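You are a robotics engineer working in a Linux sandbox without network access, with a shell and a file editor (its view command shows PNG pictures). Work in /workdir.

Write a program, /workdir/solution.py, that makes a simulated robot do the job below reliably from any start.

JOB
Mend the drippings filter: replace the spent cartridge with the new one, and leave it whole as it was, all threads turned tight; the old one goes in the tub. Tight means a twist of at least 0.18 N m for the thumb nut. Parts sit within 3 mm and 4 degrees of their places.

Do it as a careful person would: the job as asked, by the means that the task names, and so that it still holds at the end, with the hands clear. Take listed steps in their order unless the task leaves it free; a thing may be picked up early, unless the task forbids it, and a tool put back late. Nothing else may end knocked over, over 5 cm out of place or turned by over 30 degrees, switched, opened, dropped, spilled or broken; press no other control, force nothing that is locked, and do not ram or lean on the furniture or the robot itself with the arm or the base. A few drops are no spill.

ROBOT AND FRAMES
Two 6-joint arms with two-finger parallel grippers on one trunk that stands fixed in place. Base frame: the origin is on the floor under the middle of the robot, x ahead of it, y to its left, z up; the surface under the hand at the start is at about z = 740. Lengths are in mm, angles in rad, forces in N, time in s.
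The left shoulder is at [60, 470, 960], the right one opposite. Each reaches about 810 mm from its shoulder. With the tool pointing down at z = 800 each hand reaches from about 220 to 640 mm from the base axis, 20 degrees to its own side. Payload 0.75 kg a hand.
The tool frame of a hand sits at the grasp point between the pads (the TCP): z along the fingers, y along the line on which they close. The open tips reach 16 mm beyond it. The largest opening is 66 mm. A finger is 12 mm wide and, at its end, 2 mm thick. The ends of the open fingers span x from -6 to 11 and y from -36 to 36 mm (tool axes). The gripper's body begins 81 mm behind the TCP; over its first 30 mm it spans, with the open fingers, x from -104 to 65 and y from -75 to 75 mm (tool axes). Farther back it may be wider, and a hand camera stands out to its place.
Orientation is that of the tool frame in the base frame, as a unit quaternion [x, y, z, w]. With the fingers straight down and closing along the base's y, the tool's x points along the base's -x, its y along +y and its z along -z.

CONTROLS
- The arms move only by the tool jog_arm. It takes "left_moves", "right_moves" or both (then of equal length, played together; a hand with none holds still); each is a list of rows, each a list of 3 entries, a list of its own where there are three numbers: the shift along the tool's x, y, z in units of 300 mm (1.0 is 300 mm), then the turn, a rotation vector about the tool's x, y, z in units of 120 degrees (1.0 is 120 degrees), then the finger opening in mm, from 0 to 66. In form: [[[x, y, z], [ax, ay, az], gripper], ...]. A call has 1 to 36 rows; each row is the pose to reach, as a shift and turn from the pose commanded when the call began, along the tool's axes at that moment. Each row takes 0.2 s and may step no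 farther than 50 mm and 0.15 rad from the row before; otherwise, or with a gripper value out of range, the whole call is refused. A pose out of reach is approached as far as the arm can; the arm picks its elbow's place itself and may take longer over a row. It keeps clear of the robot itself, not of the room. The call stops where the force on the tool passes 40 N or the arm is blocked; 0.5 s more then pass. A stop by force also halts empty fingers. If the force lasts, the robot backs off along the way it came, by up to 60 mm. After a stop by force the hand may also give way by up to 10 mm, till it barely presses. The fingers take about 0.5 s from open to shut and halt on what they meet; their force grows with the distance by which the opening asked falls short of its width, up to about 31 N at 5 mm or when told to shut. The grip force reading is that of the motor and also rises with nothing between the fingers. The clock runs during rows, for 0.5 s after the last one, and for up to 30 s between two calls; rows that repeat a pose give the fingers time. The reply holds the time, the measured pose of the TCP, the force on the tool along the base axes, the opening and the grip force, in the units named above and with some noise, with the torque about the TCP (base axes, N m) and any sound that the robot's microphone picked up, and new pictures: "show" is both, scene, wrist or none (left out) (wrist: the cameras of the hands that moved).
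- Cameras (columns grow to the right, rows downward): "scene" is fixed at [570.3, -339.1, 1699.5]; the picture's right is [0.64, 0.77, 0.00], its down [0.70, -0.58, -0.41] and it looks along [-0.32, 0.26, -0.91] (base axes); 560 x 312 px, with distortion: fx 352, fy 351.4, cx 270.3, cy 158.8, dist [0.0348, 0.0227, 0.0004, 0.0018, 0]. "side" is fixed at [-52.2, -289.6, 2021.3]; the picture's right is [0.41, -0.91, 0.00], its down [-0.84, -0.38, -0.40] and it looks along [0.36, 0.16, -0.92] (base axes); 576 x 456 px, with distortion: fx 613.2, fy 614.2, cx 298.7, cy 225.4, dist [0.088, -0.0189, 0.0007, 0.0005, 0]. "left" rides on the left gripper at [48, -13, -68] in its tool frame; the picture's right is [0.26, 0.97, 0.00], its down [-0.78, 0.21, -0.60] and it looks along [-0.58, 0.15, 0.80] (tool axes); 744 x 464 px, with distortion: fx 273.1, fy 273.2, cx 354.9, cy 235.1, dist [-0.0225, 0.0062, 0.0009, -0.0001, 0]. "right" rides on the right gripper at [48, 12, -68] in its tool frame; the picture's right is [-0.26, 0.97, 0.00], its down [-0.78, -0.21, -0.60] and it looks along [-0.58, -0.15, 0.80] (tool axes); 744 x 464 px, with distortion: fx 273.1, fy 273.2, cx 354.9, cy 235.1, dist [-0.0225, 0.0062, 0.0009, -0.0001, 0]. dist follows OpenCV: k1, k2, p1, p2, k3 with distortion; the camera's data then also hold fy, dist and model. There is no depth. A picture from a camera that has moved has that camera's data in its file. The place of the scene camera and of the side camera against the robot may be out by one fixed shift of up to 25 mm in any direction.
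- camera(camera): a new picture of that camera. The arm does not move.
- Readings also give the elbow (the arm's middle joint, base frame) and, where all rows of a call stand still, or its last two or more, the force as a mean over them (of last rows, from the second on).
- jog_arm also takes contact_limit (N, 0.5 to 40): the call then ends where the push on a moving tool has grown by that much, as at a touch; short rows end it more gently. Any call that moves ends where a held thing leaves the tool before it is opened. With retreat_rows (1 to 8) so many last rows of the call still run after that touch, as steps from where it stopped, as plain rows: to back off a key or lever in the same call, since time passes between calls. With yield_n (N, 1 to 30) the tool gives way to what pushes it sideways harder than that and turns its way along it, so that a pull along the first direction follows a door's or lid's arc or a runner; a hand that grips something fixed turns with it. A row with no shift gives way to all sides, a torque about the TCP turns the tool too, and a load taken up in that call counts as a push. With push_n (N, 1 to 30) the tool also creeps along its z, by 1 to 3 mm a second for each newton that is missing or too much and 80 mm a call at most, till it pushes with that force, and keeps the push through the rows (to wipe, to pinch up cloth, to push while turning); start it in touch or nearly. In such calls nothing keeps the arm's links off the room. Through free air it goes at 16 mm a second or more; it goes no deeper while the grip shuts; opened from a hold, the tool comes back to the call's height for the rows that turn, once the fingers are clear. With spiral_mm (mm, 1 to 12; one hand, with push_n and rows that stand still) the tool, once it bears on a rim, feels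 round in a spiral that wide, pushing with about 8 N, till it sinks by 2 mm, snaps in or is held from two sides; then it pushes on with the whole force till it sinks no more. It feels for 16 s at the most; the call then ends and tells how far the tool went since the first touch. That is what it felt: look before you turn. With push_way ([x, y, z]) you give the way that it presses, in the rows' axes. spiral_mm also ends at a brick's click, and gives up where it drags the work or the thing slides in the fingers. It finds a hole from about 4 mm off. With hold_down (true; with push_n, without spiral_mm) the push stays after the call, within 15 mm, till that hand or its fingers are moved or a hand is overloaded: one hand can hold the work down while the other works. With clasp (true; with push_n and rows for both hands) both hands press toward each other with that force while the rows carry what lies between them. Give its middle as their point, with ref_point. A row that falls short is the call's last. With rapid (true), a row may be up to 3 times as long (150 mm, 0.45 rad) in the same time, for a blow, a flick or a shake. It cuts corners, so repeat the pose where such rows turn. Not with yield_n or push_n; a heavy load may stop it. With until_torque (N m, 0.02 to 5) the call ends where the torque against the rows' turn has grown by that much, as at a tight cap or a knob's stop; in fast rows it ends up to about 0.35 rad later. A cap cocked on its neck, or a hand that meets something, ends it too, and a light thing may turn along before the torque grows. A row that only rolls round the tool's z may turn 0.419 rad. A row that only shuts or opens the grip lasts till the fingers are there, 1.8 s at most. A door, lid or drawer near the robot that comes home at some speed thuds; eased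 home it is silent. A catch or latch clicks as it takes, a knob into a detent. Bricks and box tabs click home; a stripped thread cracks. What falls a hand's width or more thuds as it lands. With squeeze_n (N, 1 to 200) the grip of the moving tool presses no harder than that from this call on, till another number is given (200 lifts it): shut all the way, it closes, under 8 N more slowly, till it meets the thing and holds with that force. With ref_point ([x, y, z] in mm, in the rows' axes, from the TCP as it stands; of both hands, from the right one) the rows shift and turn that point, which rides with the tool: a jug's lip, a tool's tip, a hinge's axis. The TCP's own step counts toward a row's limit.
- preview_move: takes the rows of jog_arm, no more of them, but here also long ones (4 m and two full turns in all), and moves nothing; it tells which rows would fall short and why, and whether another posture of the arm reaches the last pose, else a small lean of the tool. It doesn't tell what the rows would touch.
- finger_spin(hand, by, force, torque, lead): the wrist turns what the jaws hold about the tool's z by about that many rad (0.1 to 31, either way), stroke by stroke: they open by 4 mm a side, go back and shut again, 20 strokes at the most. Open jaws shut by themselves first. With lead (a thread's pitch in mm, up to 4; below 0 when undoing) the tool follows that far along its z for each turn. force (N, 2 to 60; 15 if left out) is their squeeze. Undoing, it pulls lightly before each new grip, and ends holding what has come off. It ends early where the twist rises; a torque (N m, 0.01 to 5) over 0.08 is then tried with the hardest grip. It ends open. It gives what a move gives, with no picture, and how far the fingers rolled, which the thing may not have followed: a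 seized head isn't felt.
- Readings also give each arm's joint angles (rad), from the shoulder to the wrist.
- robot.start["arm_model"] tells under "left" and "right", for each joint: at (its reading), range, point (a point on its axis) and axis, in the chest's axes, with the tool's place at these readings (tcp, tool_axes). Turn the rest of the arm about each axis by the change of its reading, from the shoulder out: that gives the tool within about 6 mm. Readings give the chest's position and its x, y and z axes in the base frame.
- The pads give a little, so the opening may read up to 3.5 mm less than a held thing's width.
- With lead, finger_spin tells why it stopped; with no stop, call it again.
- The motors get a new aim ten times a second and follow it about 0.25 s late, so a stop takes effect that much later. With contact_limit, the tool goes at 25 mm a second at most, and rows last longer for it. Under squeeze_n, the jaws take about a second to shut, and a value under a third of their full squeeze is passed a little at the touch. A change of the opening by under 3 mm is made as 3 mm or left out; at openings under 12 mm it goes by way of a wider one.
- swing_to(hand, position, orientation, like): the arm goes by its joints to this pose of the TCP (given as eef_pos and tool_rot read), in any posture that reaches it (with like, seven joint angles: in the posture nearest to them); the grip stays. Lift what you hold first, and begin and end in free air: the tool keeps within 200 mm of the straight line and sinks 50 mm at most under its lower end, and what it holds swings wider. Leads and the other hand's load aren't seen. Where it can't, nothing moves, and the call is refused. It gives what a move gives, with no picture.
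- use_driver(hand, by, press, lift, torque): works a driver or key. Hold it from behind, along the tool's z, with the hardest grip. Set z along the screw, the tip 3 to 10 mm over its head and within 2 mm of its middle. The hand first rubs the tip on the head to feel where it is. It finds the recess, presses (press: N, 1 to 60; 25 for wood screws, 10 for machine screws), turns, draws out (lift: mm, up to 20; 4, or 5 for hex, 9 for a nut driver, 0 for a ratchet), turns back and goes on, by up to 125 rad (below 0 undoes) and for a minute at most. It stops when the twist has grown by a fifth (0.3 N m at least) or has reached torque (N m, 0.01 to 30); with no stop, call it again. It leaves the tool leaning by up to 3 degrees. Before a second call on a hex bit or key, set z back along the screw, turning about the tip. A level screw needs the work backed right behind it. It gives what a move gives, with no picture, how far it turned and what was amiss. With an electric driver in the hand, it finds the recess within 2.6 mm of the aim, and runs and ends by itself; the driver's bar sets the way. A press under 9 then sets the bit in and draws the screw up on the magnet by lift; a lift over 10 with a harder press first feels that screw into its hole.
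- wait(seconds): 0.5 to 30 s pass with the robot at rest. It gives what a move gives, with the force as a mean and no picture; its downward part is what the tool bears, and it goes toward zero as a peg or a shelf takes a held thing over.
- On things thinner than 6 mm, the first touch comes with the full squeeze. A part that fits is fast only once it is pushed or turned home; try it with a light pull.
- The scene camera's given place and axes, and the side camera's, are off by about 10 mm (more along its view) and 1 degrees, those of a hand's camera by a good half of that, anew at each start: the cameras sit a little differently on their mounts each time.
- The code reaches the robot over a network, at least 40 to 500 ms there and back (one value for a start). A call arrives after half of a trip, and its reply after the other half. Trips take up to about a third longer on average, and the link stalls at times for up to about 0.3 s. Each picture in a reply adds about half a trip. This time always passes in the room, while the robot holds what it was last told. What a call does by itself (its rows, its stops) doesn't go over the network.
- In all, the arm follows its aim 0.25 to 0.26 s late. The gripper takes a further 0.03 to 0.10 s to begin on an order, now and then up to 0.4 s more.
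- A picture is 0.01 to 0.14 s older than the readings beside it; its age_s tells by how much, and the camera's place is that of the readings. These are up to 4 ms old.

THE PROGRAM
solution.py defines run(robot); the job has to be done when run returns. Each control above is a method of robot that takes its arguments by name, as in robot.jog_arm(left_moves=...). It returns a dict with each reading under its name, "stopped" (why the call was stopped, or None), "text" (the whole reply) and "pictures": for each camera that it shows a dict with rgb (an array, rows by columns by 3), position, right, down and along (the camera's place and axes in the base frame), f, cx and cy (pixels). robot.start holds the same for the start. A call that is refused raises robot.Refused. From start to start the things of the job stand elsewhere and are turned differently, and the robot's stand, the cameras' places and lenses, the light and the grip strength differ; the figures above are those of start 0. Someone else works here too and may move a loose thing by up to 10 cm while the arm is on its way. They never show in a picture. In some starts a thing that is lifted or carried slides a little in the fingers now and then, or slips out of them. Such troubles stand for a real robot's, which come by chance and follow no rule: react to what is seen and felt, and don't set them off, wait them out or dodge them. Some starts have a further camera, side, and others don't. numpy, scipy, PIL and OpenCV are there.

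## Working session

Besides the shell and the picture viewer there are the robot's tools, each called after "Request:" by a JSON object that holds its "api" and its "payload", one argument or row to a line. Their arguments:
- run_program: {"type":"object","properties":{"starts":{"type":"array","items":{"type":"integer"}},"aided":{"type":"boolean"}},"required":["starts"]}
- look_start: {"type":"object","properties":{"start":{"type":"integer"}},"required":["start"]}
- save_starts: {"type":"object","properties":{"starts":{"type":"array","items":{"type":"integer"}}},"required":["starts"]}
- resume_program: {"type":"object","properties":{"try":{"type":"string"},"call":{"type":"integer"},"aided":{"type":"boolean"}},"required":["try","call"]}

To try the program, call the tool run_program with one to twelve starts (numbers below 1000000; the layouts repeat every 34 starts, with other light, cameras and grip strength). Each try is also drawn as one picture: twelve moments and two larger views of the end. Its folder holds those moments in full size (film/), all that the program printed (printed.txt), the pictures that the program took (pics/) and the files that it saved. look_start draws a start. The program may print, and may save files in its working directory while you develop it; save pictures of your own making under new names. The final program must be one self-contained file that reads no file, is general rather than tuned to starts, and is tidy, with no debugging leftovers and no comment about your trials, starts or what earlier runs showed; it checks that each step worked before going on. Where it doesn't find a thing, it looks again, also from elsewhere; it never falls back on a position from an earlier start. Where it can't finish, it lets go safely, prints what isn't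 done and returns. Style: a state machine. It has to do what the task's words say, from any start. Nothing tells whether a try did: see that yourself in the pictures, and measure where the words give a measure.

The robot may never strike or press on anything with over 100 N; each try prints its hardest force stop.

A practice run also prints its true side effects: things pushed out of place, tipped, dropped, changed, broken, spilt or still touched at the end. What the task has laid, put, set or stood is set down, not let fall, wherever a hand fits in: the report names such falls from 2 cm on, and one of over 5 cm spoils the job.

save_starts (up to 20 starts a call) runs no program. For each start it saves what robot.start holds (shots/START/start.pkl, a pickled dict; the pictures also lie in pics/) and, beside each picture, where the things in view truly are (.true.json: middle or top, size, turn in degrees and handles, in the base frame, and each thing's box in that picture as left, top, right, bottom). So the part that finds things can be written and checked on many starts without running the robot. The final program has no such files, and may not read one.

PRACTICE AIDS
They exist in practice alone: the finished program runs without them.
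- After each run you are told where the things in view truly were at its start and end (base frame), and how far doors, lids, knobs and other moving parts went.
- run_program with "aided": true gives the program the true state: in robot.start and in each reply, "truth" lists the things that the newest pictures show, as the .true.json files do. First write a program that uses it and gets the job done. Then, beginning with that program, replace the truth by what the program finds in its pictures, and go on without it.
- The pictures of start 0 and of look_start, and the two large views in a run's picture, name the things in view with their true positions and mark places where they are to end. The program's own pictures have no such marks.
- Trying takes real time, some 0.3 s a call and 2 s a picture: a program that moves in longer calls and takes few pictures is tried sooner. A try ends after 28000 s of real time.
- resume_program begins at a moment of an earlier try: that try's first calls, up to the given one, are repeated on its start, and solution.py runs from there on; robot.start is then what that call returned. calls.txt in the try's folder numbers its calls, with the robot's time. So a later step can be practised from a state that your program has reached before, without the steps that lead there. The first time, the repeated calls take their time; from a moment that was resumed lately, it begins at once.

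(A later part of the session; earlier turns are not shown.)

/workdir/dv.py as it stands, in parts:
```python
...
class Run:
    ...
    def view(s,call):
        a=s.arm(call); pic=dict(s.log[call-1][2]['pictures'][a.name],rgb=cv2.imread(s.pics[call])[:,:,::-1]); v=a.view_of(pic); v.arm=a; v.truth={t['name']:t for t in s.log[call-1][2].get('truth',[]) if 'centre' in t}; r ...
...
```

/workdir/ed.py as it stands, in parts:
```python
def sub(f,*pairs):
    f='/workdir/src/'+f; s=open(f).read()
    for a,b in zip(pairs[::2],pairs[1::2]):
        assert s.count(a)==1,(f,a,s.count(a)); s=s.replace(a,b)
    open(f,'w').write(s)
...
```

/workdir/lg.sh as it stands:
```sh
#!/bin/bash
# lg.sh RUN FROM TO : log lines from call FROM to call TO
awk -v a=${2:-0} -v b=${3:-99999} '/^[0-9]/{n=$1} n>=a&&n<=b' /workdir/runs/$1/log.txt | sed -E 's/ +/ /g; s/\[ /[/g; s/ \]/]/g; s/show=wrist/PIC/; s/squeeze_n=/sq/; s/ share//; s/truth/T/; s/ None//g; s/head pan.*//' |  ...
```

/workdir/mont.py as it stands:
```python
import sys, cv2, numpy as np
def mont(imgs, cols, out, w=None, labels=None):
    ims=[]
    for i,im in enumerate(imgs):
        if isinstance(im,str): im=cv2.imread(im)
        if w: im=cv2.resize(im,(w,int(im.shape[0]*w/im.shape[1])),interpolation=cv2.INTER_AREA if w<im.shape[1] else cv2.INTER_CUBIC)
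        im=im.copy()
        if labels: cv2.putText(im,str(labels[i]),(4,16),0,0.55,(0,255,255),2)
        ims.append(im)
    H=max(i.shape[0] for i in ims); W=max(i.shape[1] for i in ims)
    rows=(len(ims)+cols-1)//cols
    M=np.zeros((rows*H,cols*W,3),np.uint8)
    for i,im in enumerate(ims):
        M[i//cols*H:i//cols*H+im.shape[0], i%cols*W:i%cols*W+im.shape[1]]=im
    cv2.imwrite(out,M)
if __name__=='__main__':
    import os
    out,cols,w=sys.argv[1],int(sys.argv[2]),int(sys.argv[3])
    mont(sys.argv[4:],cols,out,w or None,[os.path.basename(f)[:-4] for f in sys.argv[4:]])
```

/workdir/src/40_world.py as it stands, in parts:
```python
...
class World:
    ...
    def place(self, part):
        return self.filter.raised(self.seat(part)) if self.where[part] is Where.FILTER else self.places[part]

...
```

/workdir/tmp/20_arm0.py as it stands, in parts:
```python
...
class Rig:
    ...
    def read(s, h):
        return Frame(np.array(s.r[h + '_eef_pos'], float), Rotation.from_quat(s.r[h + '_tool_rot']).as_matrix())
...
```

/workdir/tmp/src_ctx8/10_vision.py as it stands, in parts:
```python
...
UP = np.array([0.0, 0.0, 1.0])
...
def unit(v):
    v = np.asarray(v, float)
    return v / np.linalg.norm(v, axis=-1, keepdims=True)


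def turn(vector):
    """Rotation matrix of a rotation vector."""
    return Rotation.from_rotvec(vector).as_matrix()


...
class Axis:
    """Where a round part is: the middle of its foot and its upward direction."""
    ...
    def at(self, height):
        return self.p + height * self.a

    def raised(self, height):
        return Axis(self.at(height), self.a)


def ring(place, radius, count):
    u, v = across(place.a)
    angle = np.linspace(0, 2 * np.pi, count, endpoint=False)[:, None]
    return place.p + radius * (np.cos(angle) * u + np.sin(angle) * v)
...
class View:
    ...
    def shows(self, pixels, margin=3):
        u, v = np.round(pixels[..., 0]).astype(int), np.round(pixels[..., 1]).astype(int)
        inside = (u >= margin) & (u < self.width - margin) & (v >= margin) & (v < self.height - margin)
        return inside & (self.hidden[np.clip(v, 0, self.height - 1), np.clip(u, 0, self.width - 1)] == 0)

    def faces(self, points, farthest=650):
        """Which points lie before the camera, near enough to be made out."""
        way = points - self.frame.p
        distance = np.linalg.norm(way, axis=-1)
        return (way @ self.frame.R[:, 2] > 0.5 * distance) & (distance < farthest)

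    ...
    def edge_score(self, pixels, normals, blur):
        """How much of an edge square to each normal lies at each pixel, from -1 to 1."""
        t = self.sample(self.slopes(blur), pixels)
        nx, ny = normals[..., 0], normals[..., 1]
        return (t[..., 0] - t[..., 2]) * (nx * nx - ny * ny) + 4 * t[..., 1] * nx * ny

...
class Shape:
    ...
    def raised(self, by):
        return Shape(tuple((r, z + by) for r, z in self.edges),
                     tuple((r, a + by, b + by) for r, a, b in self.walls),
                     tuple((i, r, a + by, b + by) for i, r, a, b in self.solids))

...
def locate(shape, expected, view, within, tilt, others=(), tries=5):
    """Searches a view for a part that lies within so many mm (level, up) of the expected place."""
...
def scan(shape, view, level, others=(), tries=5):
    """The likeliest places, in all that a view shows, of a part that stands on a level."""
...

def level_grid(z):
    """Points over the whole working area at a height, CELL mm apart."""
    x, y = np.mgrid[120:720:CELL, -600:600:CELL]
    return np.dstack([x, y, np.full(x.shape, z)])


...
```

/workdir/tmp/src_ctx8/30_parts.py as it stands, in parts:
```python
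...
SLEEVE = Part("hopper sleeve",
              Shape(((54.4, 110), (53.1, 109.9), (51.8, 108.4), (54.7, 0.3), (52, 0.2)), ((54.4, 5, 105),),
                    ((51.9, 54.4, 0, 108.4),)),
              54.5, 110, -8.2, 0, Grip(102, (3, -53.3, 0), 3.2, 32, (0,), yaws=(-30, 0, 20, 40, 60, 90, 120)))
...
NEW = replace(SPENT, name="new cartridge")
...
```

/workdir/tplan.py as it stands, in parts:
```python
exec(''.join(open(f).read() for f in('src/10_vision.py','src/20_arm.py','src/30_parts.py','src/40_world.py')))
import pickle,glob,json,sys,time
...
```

```bash
cd /workdir && ./lg.sh 043_start115 408 432 170 | grep -v genexpr; grep -l "left the tool\|left the fingers" runs/*/log.txt | while read f; do echo $f $(grep -B3 "SETBACK.*left the" $f | grep -E "^== [A-Z_]+ [a-z]|stopped in" | cut -c1-90); done
```

```text
408 l 1 PIC t 710.6 [520.8 379.7 886.4] [-0.2 -0.] F [0 -1 4] Tz 0.02 roll -0.08 gap 31.7 
 fit see 0.74/456 [504.2 328.3 741.4] [0.4 0.] moved [0.4 0. 0.9] 
409 l 3 t 712.6 [524.3 379. 860.] [-0.2 -0.] F [2 1 5] Tz 0.01 roll -0.08 gap 31.7 
410 l 1 PIC t 713.5 [524.1 379.1 859.7] [-0.2 0.] F [1 0 5] Tz -0.01 roll -0.08 gap 31.7 
 fit see 0.73/321 [503.9 328.7 741.] [0.5 -0.] moved [-0.3 0.4 -0.4] 
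== GRASP hopper sleeve rise 0.1
411 l 3 t 715.2 [524.3 378.5 843.4] [-0.1 0.] F [3 0 5] Tz -0.01 roll -0.08 gap 31.7 
412 l 2 sq200 t 716.5 [523.7 378.1 841.9] [-0.4 0.] F [-10 2 2] Tz 0.05 roll -0.09 gap 3.0 
413 l 4 t 718.0 [523.3 378.3 863.1] [-0.5 0.] F [0 0 -11] Tz 0.02 roll -0.09 gap 3.0 
414 l 1 PIC t 718.8 [523.5 378.2 863.8] [-0.5 0.] F [0 1 -10] Tz -0.01 roll -0.09 gap 3.0 
 T hopper sleeve [488.0, 344.0, 817.0] -12.0 1
 fit see_held 0.69/259 [504.2 329.9 762.3] [0.4 -0.8] moved [0.8 1.1 1.9] 
== MOUNT hopper sleeve rise 0.1
415 l 16 t 721.7 [465. 264.5 920.9] [-0.2 0.1] F [3 -1 2] Tz -0.02 roll 0.06 gap 0.0 stopped in row 6 (left hand): the held thing left the tool; the commanded pose is now
== SETBACK stopped in row 6 (left hand): the held thing left the tool; the commanded pose is now the measured one
== RECOVER hopper sleeve rise 0.1
416 l 2 sq200 t 722.8 [465. 264.5 920.8] [-0.2 0.1] F [2 -1 2] Tz -0.04 roll 0.06 gap 0.0 
417 l 1 t 723.6 [465. 264.5 920.7] [-0.2 0.1] F [2 -2 2] Tz -0.01 roll 0.06 gap 0.0 
418 l 2 sq200 t 725.0 [465. 264.5 920.6] [-0.2 0.1] F [3 -1 1] Tz 0.02 roll 0.06 gap 31.9 
419 l 4 t 726.5 [465.5 264.8 959.3] [-0.4 0.3] F [2 0 -6] Tz -0.04 roll 0.06 gap 31.9 
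== CHOOSE rise 0.1
== SEARCH hopper sleeve rise 0.1
420 l 3 t 727.8 [465.2 264.9 1016.2] [-0.4 0.2] F [1 -1 -7] Tz 0.0 roll 0.06 gap 31.9 
421 l 9 t 730.3 [306.5 252.7 1015.5] [0.1 -0.] F [9 -7 4] Tz -0.03 roll 0.60 gap 65.9 
422 l 1 PIC t 731.2 [306.4 252.7 1015.4] [0.2 -0.1] F [8 -7 3] Tz -0.04 roll 0.60 gap 65.9 
 T hopper sleeve [505.0, 396.0, 795.0] -25.0 0
423 l 11 t 734.3 [378.7 342.5 1012.8] [-0.2 0.1] F [-9 1 -5] Tz 0.04 roll -0.61 gap 65.9 
424 l 1 PIC t 735.2 [379.2 342.9 1012.9] [-0.1 0.1] F [-8 2 -4] Tz 0.06 roll -0.61 gap 65.9 
 fit scan 0.65/134 [520.8 386.3 737.] [1.3 0.5] moved [0.8 -1.7 -2.8] 
 fit scan 0.22/216 [397.1 548.5 739.9] [0.5 0.4] moved [-2.9 0.5 -0.] BAD
 fit scan 0.41/207 [329.3 67.3 744.4] [-0.6 0.9] moved [1.3 -0.7 4.5] 
 fit scan 0.20/208 [396.6 571.3 739.5] [1.2 -0.2] moved [-3.4 3.3 -0.4] BAD
 fit scan 0.15/314 [327.8 291. 732.6] [0.5 -0.1] moved [-0.2 3. -7.2] BAD
 fit scan 0.54/260 [520.5 384.4 740.9] [0.2 -0.2] moved [-3.5 0.4 1.] 
 fit scan 0.21/156 [594.8 -84.6 742.4] [-1.7 0.6] moved [2.8 -0.6 2.5] BAD
 fit scan 0.14/244 [399.7 250.7 740.2] [-0.3 0.] moved [3.7 2.7 0.4] BAD
 fit scan 0.21/161 [602.8 -71.3 742.5] [-0.4 0.9] moved [2.8 -3.3 2.7] BAD
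 fit scan 0.14/211 [399.9 233.7 738.3] [0.9 -0.5] moved [-0.1 1.7 -1.5] BAD
== CHOOSE rise 0.1
== APPROACH hopper sleeve left 0 w3 yaw -11 -37 FILTER [338. 41. 818.] rise 0.1
425 l 12 t 739.9 [373.5 80.8 953.2] [-0.2 0.2] F [-10 12 -3] Tz 0.01 roll 0.27 gap 31.9 
426 l 1 PIC t 740.8 [373.4 80.6 953.3] [-0.2 0.2] F [-10 11 -3] Tz 0.0 roll 0.27 gap 31.9 
 fit see_filter 0.73/276 [338.7 40.7 827.3] [0.1 -0.3] moved [0.4 0.1 0.8] 
427 l 14 t 744.9 [533.2 435.2 885.1] [-0.1 0.2] F [0 0 4] Tz 0.05 roll -0.08 gap 31.9 
428 l 1 PIC t 745.8 [533.4 435.3 884.7] [-0.1 0.2] F [-1 0 3] Tz 0.05 roll -0.08 gap 31.9 
 fit see 0.76/451 [522.9 380.7 741.3] [0.3 0.1] moved [2.4 -3.7 0.4] 
429 l 3 t 748.0 [537. 432.5 859.1] [-0.2 -0.1] F [2 0 4] Tz -0.01 roll -0.08 gap 31.9 
430 l 1 PIC t 748.9 [537. 432.6 858.7] [-0.3 -0.1] F [1 1 4] Tz -0.01 roll -0.08 gap 31.9 
 fit see 0.76/322 [523. 381.2 741.1] [0.4 0.1] moved [0.1 0.4 -0.2] 
== GRASP hopper sleeve rise 0.1
431 l 3 t 750.6 [538. 433.3 841.7] [-0.2 -0.] F [3 0 4] Tz 0.09 roll -0.08 gap 31.9 
432 l 1 t 751.5 [537.1 433.6 841.8] [-0.4 -0.] F [3 0 -7] Tz -0.01 roll -0.08 gap 31.9 
runs/023_start5/log.txt
runs/025_start12/log.txt 190 l 4 t 404.1 [400.7 110.9 922.4] [ 0.7 -0.2] F [ 5 -6 2] Tz 0.02 roll 0.01 gap 0.0 sto == SETBACK stopped in row 4 (left hand): the held thing left the tool; the commanded pose 293 l 4 t 615.0 [592.8 455.8 785.9] [-0. -0.1] F [ 6 -1 0] Tz -0.01 roll 0.00 gap 0.0 st == SETBACK stopped in row 4 (left hand): the held thing left the tool; the commanded pose
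runs/026_start1/log.txt == MOUNT clamp disc rise 6.2 279 l 18 t 496.9 [559.8 303.4 847.4] [ 1.7 -0.7] F [ 4 -2 0] Tz 0.0 roll -0.20 gap 0.0 st == SETBACK stopped in row 7 (left hand): the held thing left the tool; the commanded pose
runs/026_start9/log.txt
runs/029_start1/log.txt == SET_DOWN clamp disc rise 6.2 203 l 23 t 365.0 [482.2 172.9 933.6] [ 0.1 -1. ] F [ 5 -4 2] Tz -0.04 roll 0.04 gap 0.0 s == SETBACK stopped in row 10 (left hand): the held thing left the tool; the commanded pose
runs/029_start9/log.txt == SET_DOWN clamp disc rise 6.2 197 l 19 t 341.3 [427.1 200.2 937.4] [ 0.2 -0.5] F [-4 3 -3] Tz 0.01 roll 0.04 gap 0.0 st == SETBACK stopped in row 5 (left hand): the held thing left the tool; the commanded pose
runs/031_start14/log.txt 218 r 7 t 357.2 [323.6 68.7 929.6] [ 5.8 12.7] F [-3 -5 -2] Tz -0.01 roll -0.05 gap 0.0 s == SETBACK stopped in row 7 (right hand): the held thing left the tool; the commanded pose
runs/034_start25/log.txt == MOUNT strainer basket rise 0.9 429 l 16 t 704.9 [500.4 242.1 866.5] [-0.2 0.2] F [-2 -1 -1] Tz 0.0 roll 0.01 gap 0.0 sto == SETBACK stopped in row 6 (left hand): the held thing left the tool; the commanded pose
runs/036_start16/log.txt 418 l 4 t 683.9 [572.6 379.6 872.5] [-0.5 -0.1] F [-2 0 -1] Tz 0.0 roll -0.12 gap 0.0 sto == SETBACK stopped in row 4 (left hand): the held thing left the tool; the commanded pose
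runs/036_start46/log.txt 212 l 7 t 401.0 [403.9 112.8 920.4] [ -1. -28.6] F [-4 3 -2] Tz 0.15 roll -1.24 gap 0.0 == SETBACK stopped in row 6 (left hand): the held thing left the tool; the commanded pose
runs/043_start115/log.txt == MOUNT hopper sleeve rise 0.1 415 l 16 t 721.7 [465. 264.5 920.9] [-0.2 0.1] F [ 3 -1 2] Tz -0.02 roll 0.06 gap 0.0 s == SETBACK stopped in row 6 (left hand): the held thing left the tool; the commanded pose
runs/043_start123/log.txt == MOUNT hopper sleeve rise -0.7 467 l 19 t 779.2 [401.3 196.6 998.7] [ 0.5 -0.2] F [-4 5 -4] Tz 0.01 roll 0.33 gap 0.0 st == SETBACK stopped in row 7 (left hand): the held thing left the tool; the commanded pose
```

```bash
cd /workdir && cat > t32.py <<'E'
import sys,re,glob,numpy as np
out=[];N=0
for r in sys.argv[1:]:
    try: L=open(r+'/log.txt').read().split('\n')
    except: continue
    N+=1; st='';part='';call=0;k=0; ev=[]
    for l in L:
        m=re.match(r'== ([A-Z_]+) (\w+ \w+)',l)
        if m and m.group(1)!='SETBACK': st,part=m.group(1),m.group(2); k=0
        m=re.match(r'(\d+) ',l)
        if m: call=int(m.group(1))
        if 'left the tool' in l and m: ev.append(f'{call}:{part.split()[1]}/{st[:3]} OUT')
        m=re.match(r'\s+fit see_held .*moved \[(.*)\]',l)
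        if m:
            k+=1; z=float(m.group(1).split()[2])-2.5
            if k==1 and abs(z)>1.5: ev.append(f'{call}:{part.split()[1]}/{st[:3]} {z:.1f}')
    if ev: print(r[5:],'; '.join(ev))
print(N)
E
python3 t32.py runs/031_* runs/034_* runs/036_* runs/039_* runs/040_* runs/043_*; cat moved.py | head -30
```

```text
031_start13 61:basket/SET -2.0; 401:sleeve/MOU -3.7
031_start14 78:sleeve/SET -3.5; 218:cartridge/GRA OUT
031_start15 447:basket/GRA -4.0; 449:basket/MOU -5.1
031_start18 238:cartridge/GRA 2.1
031_start22 477:basket/MOU -5.2
034_start16 181:nut/SET -3.3; 271:disc/MOU 2.7
034_start23 419:sleeve/MOU -3.1; 494:lid/MOU -3.2
034_start25 429:basket/MOU OUT
034_start28 234:cartridge/GRA 3.4
034_start29 211:disc/GRA 2.6
034_start31 267:disc/GRA -2.1
036_start16 418:sleeve/GRA OUT; 440:sleeve/MOU -2.4
036_start41 451:basket/MOU -3.9
036_start46 212:cartridge/GRA OUT; 249:cartridge/SET -4.4; 300:disc/MOU 3.4
039_start40 42:lid/SET -2.9; 435:sleeve/MOU -2.6
039_start42 62:basket/SET -3.2; 257:cartridge/MOU -15.8
039_start44 307:cartridge/SET -8.4
039_start61 43:lid/SET -2.2; 315:nut/GRA 1.7
040_start101 179:nut/GRA 1.6; 181:nut/SET -4.0
040_start102 191:nut/GRA -3.5; 193:nut/SET -2.8; 306:nut/MOU -3.8
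040_start103 194:nut/GRA 4.0; 235:cartridge/SET -2.1; 252:cartridge/GRA 2.3; 310:nut/MOU -2.5
040_start105 304:nut/MOU -2.3; 448:basket/MOU -6.0
040_start107 62:basket/SET -3.6
040_start108 211:disc/SET 1.7
040_start111 252:cartridge/GRA 1.6; 425:sleeve/MOU -2.9
040_start112 225:cartridge/GRA 3.1; 317:nut/GRA 1.6
043_start115 78:sleeve/SET -3.0; 415:sleeve/MOU OUT
043_start116 411:sleeve/MOU -4.8; 438:basket/MOU -4.5
043_start118 198:disc/SET 3.2; 237:cartridge/GRA 2.0
043_start121 61:basket/SET -5.0
043_start122 199:disc/GRA 2.5
043_start123 256:cartridge/MOU -3.6; 467:sleeve/MOU OUT
66
import sys,re
# when did the crock / tub move (aided runs)
for r in sys.argv[1:]:
    st=''; n=0; last={}; out=[]
    for l in open(f'/workdir/runs/{r}/log.txt'):
        if l.startswith('== ') and l.split()[1].isupper() and 'SETBACK' not in l: st=' '.join(l.split()[1:4])
        m=re.match(r'(\d+) ',l)
        if m: n=int(m.group(1))
        m=re.match(r'\s+truth (drippings crock|tub) \[([-\d.]+), ([-\d.]+), ([-\d.]+)\] ([-\d.]+)',l)
        if m:
            v=[float(m.group(i)) for i in(2,3,5)]; k=m.group(1)[-5:]
            if k in last and max(abs(a-b) for a,b in zip(v,last[k]))>=1: out.append('%d %s %s(%d,%d,%d°)'%(n,st.replace(' rise','')[:14],k,*[a-b for a,b in zip(v,last[k])]))
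            last[k]=v
    print(r,'; '.join(out))
```

```bash
cd /workdir && cat pic.py && python3 pic.py 043_start123 473 475 477 479 && cat base.py dv.py | head -80
```

```text
import sys,glob,re,os
from mont import mont
def pics(run):
    fs=sorted(f for f in glob.glob(f'runs/{run}/pics/*.png') if not os.path.basename(f).startswith('000'))
    calls=[int(l.split()[0]) for l in open(f'runs/{run}/log.txt') if re.match(r'\d+ ',l) and 'show=wrist' in l]
    return dict(zip(calls,fs))
if __name__=='__main__':
    P=pics(sys.argv[1]); cs=[int(c) for c in sys.argv[2:]]
    mont([P[c] for c in cs],2,'tmp/m.png',None,cs)
import numpy as np, cv2, pickle, time
from scipy.spatial.transform import Rotation as Rot

DOWN = np.array([[-1., 0, 0], [0, 1, 0], [0, 0, -1]])
def rz(a): return Rot.from_euler('z', a, degrees=True).as_matrix()
def ry(a): return Rot.from_euler('y', a, degrees=True).as_matrix()
def rx(a): return Rot.from_euler('x', a, degrees=True).as_matrix()

class Rig:
    def __init__(s, robot):
        s.robot = robot; s.r = robot.start; s.n = 0; s.log = []
        s.cmd = {h: s.pose(h) for h in ('left', 'right')}
        s.grip = {h: min(66., s.r[h + '_finger_gap']) for h in ('left', 'right')}
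    def pose(s, h):
        return np.array(s.r[h + '_eef_pos'], float), Rot.from_quat(s.r[h + '_tool_rot']).as_matrix()
    def note(s, r, tag=''):
        s.r = {**s.r, **r}; s.n += 1
        s.log.append((tag, r))
        return r
    def move(s, h, p=None, R=None, grip=None, step=40., astep=0.13, hold=0, **kw):
        p0, R0 = s.cmd[h]
        p = p0 if p is None else np.array(p, float); R = R0 if R is None else R
        if grip is not None: s.grip[h] = grip
        rv = Rot.from_matrix(R0.T @ R).as_rotvec(); d = R0.T @ (p - p0)
        n = max(1, int(np.ceil(max(np.linalg.norm(d) / step, np.linalg.norm(rv) / astep))))
        if n + hold > 36:
            s.move(h, (p0 + p) / 2, R0 @ Rot.from_rotvec(rv / 2).as_matrix(), None, step, astep, 0)
            return s.move(h, p, R, None, step, astep, hold, **kw)
        rows = [[list(map(float, d * k / n / 300)), list(map(float, rv * k / n / np.radians(120))), float(s.grip[h])] for k in list(range(1, n + 1)) + [n] * hold]
        r = s.note(s.robot.jog_arm(**{h + '_moves': rows}, **kw))
        s.cmd[h] = (p, R)
        pm, Rm = s.pose(h)
        print(s.n, h, 't', r['time_s'], 'cmd', np.round(p, 1), 'err', np.round(pm - p, 1), 'rot', np.round(np.degrees(Rot.from_matrix(Rm @ R.T).as_rotvec()), 1), 'F', r[h + '_wrist_force'], 'T', r[h + '_ft_torque'], 'gap', r[h + '_finger_gap'], r[h + '_grasp_force'], 'q', r[h + '_joint angles'], r['stopped'] or '')
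        return r
    def snap(s, cam):
        return s.note(s.robot.camera(camera=cam), cam)
    def dump(s):
        pickle.dump(s.log, open('log.pkl', 'wb'))
import pickle, glob, json, sys
exec(''.join(open(f'/workdir/src/{f}.py').read() for f in('10_vision','20_arm','30_parts','40_world')))
np.set_printoptions(suppress=True,linewidth=170,precision=2)
from mont import mont
_src=open('/workdir/dev.py').read()
exec(_src[_src.index('def draw'):_src.index('def load')]); exec(_src[_src.index('def rzmap'):_src.index("exec(open('/workdir/src/20")])
class _L: pass
class Run:
    def __init__(s,name):
        s.dir=f'/workdir/runs/{name}'; s.log,s.model=pickle.load(open(s.dir+'/log2.pkl','rb'))
        s.pics=dict(zip([i+1 for i,l in enumerate(s.log) if l[2]['pictures']],[f for f in sorted(glob.glob(s.dir+'/pics/*.png'),key=lambda f:int(f.split('/')[-1].split('_')[0])) if '/000_' not in f]))
        s.fits=[dict(call=c,who=w,shape=Shape(*sh),expected=Axis(*e),place=Axis(*p),share=a,count=n,others=[(Shape(*x),Axis(*y)) for x,y in o],within=wi,tilt=t) for c,w,sh,e,p,a,n,o,wi,t in pickle.load(open(s.dir+'/fits.pkl','rb'))]
    def arm(s,call):
        name,h,st,arms=s.log[call-1]; l=_L(); l.state=dict(st,arm_model=s.model); a=Arm(l,h); a.errors=arms[h][0]; a.mount=Frame(*arms[h][1:3]); a.friction=arms[h][3]; a.aim=arms[h][5]; return a
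    def view(s,call):
        a=s.arm(call); pic=dict(s.log[call-1][2]['pictures'][a.name],rgb=cv2.imread(s.pics[call])[:,:,::-1]); v=a.view_of(pic); v.arm=a; v.truth={t['name']:t for t in s.log[call-1][2].get('truth',[]) if 'centre' in t}; return v
    def show(s,calls,out='/workdir/tmp/m.png',cols=2,scale=1,who=None):
        ims=[draw(s.view(c),[(f['shape'],f['place'],f['others']) for f in s.fits if f['call']==c and (who is None or f['who']==who)],scale) for c in calls]
        mont(ims,cols,out,None,calls)
```

View /workdir/tmp/m.png

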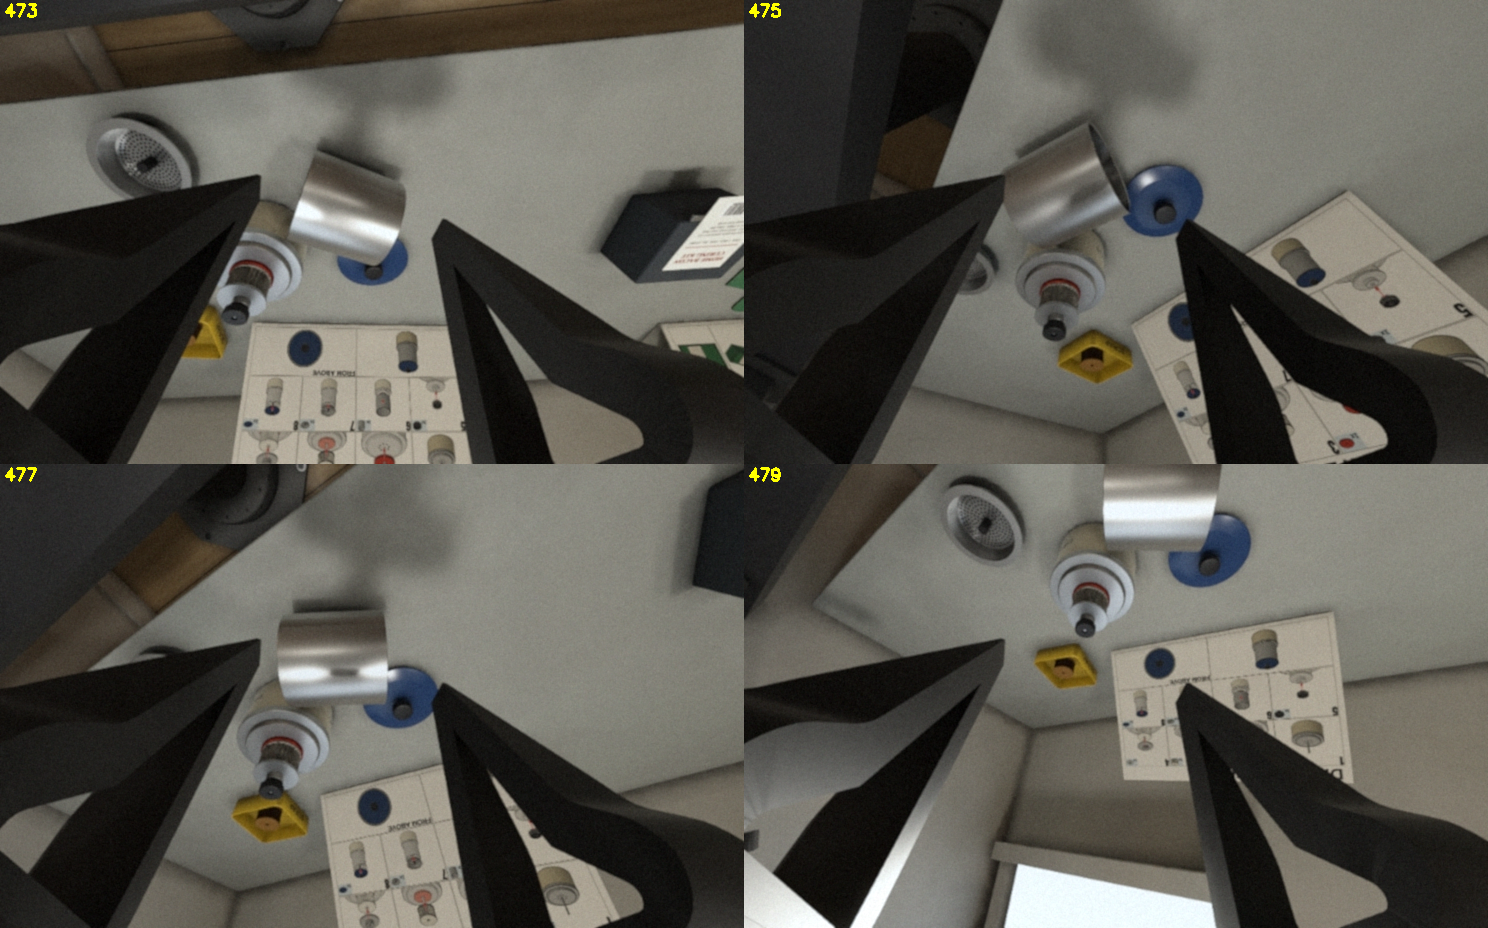

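```bash
cd /workdir && cp -r src tmp/src_prelying && cat > tmp/e904.py <<'E'
from ed import *
sub('10_vision.py',
'''    def raised(self, height):
        return Axis(self.at(height), self.a)
''',
'''    def raised(self, height):
        return Axis(self.at(height), self.a)

    @property
    def lies(self):
        return abs(self.a[2]) < 0.5
''',
'''def level_grid(z):
''',
'''def scan_lying(shape, view, level, others=(), tries=5):
    """The same for a cylinder that lies on its side, by its flanks and the near halves of its ends."""
    radius, length = np.max(shape.edges, 0)
    grid = level_grid(level + radius)[::2, ::2].reshape(-1, 3)
    grid = grid[view.faces(grid), None]
    if not len(grid):
        return []
    axes = turn(np.outer(np.radians(np.arange(0, 180, 10)), UP))[:, :, 0]
    angle = np.linspace(0.4, np.pi - 0.4, 6)[:, None]
    blur, score = round(max(1.5, 3 * view.focal[0] / (view.frame.p[2] - level)), 1), []
    for a in axes:
        side = unit(np.cross(a, view.frame.p - grid))
        flank = radius * side + np.cos(angle) * a * length / 2
        end = radius * (np.cos(angle) * side + np.sin(angle) * np.cross(side, a))
        points = grid + np.hstack([flank, -flank, end + a * length / 2, end - a * length / 2])
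        pixels, normals = view.normals(points, np.hstack([np.broadcast_to(a, end.shape)] * 2 + [np.cross(a, end)] * 2))
        score.append((view.edge_score(pixels, normals, blur) * view.shows(pixels)).mean(1))
    fits, score = [], np.array(score)
    for _ in range(tries):
        k, cell = np.unravel_index(score.argmax(), score.shape)
        fits.append(locate(shape, Axis(grid[cell, 0], axes[k]).raised(-length / 2), view, 7, 5, others, tries=2))
        score[:, np.linalg.norm(grid[:, 0] - grid[cell], axis=1) < 15] = -1
    return fits


def level_grid(z):
''')
E
PYTHONPATH=. python3 tmp/e904.py && cat > t33.py <<'E'
exec(open('dv.py').read())
import time
R=Run('043_start123'); ims=[]
for c in (473,475,477,479,481,486,488,490):
    v=R.view(c); t=time.time()
    for part in (SLEEVE,NEW):
        F=scan_lying(part.shape,v,739.5); U=scan(part.shape,v,739.5)
        print(c,part.name,'%.1fs'%(time.time()-t),' | '.join('%.2f/%d %s az%.0f el%.0f'%(f.share,f.count,f.place.at(part.height/2).round(),np.degrees(np.arctan2(f.place.a[1],f.place.a[0])),np.degrees(f.place.a[2])) for f in sorted(F,key=lambda f:-f.share)[:3]),'  upright',['%.2f'%f.share for f in U])
E
python3 t33.py
```

```text
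473 hopper sleeve 4.8s 0.71/194 [375. 184. 796.] az63 el0 | 0.54/231 [362. 191. 795.] az62 el1 | 0.28/200 [396. 211. 796.] az12 el1   upright ['0.26', '0.26', '0.20', '0.18', '0.22']
473 new cartridge 8.7s 0.34/46 [712.  70. 766.] az-1 el-0 | 0.32/68 [604. -48. 769.] az157 el-2 | 0.31/84 [200. -48. 773.] az89 el-4   upright ['0.31', '0.45', '0.22', '0.27', '0.23']
475 hopper sleeve 3.7s 0.41/293 [367. 191. 805.] az61 el-1 | 0.28/192 [484. -47. 801.] az90 el-4 | 0.27/160 [ 666. -106.  794.] az153 el0   upright ['0.29', '0.31', '0.29', '0.36', '0.30']
475 new cartridge 7.6s 0.41/67 [ 521. -129.  762.] az99 el-1 | 0.41/67 [ 526. -113.  770.] az122 el-1 | 0.37/69 [ 594. -174.  776.] az120 el1   upright ['0.31', '0.29', '0.31', '0.28', '0.31']
477 hopper sleeve 4.1s 0.59/164 [376. 185. 795.] az63 el0 | 0.39/176 [362. 192. 796.] az64 el1 | 0.24/163 [585. -87. 794.] az172 el2   upright ['0.29', '0.24', '0.29', '0.27', '0.25']
477 new cartridge 7.7s 0.29/68 [ 584. -166.  763.] az121 el-1 | 0.26/75 [458. -13. 770.] az81 el2 | 0.25/68 [711.  54. 765.] az151 el-0   upright ['0.30', '0.25', '0.35', '0.34', '0.25']
479 hopper sleeve 4.4s 0.32/148 [ 624. -121.  806.] az157 el-6 | 0.28/153 [ 605. -115.  804.] az158 el-3 | 0.27/152 [601. -79. 787.] az83 el1   upright ['0.31', '0.38', '0.26', '0.30', '0.39']
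479 new cartridge 6.7s 0.28/67 [517. -21. 766.] az150 el0 | 0.28/67 [708.  60. 762.] az150 el1 | 0.23/67 [648. -55. 766.] az156 el-2   upright ['0.33', '0.26', '0.28', '0.34', '0.27']
481 hopper sleeve 3.1s 0.35/119 [ 634. -124.  796.] az170 el-3 | 0.31/122 [ 625. -119.  805.] az168 el-5 | 0.26/156 [432.  54. 789.] az-0 el-1   upright ['0.28', '0.26', '0.32', '0.36', '0.26']
481 new cartridge 5.4s 0.33/68 [531. -10. 767.] az156 el2 | 0.24/68 [709.  61. 762.] az161 el1 | 0.23/75 [505. 234. 764.] az131 el2   upright ['0.31', '0.32', '0.27', '0.34', '0.24']
486 hopper sleeve 3.5s 0.59/169 [378. 188. 793.] az62 el0 | 0.58/169 [378. 189. 792.] az62 el0 | 0.28/181 [466. 104. 789.] az69 el0   upright ['0.30', '0.27', '0.25', '0.28', '0.25']
486 new cartridge 5.6s 0.28/61 [ 658. -120.  766.] az72 el-4 | 0.22/82 [661. -74. 771.] az170 el1 | 0.21/78 [679. -78. 772.] az170 el-0   upright ['0.44', '0.26', '0.31', '0.30', '0.25']
488 hopper sleeve 4.1s 0.56/171 [379. 186. 794.] az62 el-0 | 0.29/165 [510. 134. 800.] az80 el-2 | 0.20/147 [523. 220. 799.] az69 el-9   upright ['0.24', '0.28', '0.32', '0.15', '0.33']
488 new cartridge 7.0s 0.33/53 [392. 270. 762.] az61 el0 | 0.31/56 [441. 210. 766.] az61 el-1 | 0.30/54 [386. 261. 769.] az61 el-1   upright ['0.28', '0.30', '0.39', '0.28', '0.23']
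490 hopper sleeve 4.0s 0.58/174 [378. 187. 793.] az62 el0 | 0.41/187 [ 618. -151.  799.] az79 el1 | 0.37/186 [ 611. -149.  806.] az81 el1   upright ['0.37', '0.25', '0.34', '0.28', '0.36']
490 new cartridge 7.6s 0.42/55 [ 648. -121.  768.] az74 el-4 | 0.32/68 [385. 140. 763.] az51 el-0 | 0.15/71 [695. -83. 765.] az170 el-0   upright ['0.40', '0.62', '0.28', '0.32', '0.32']
```

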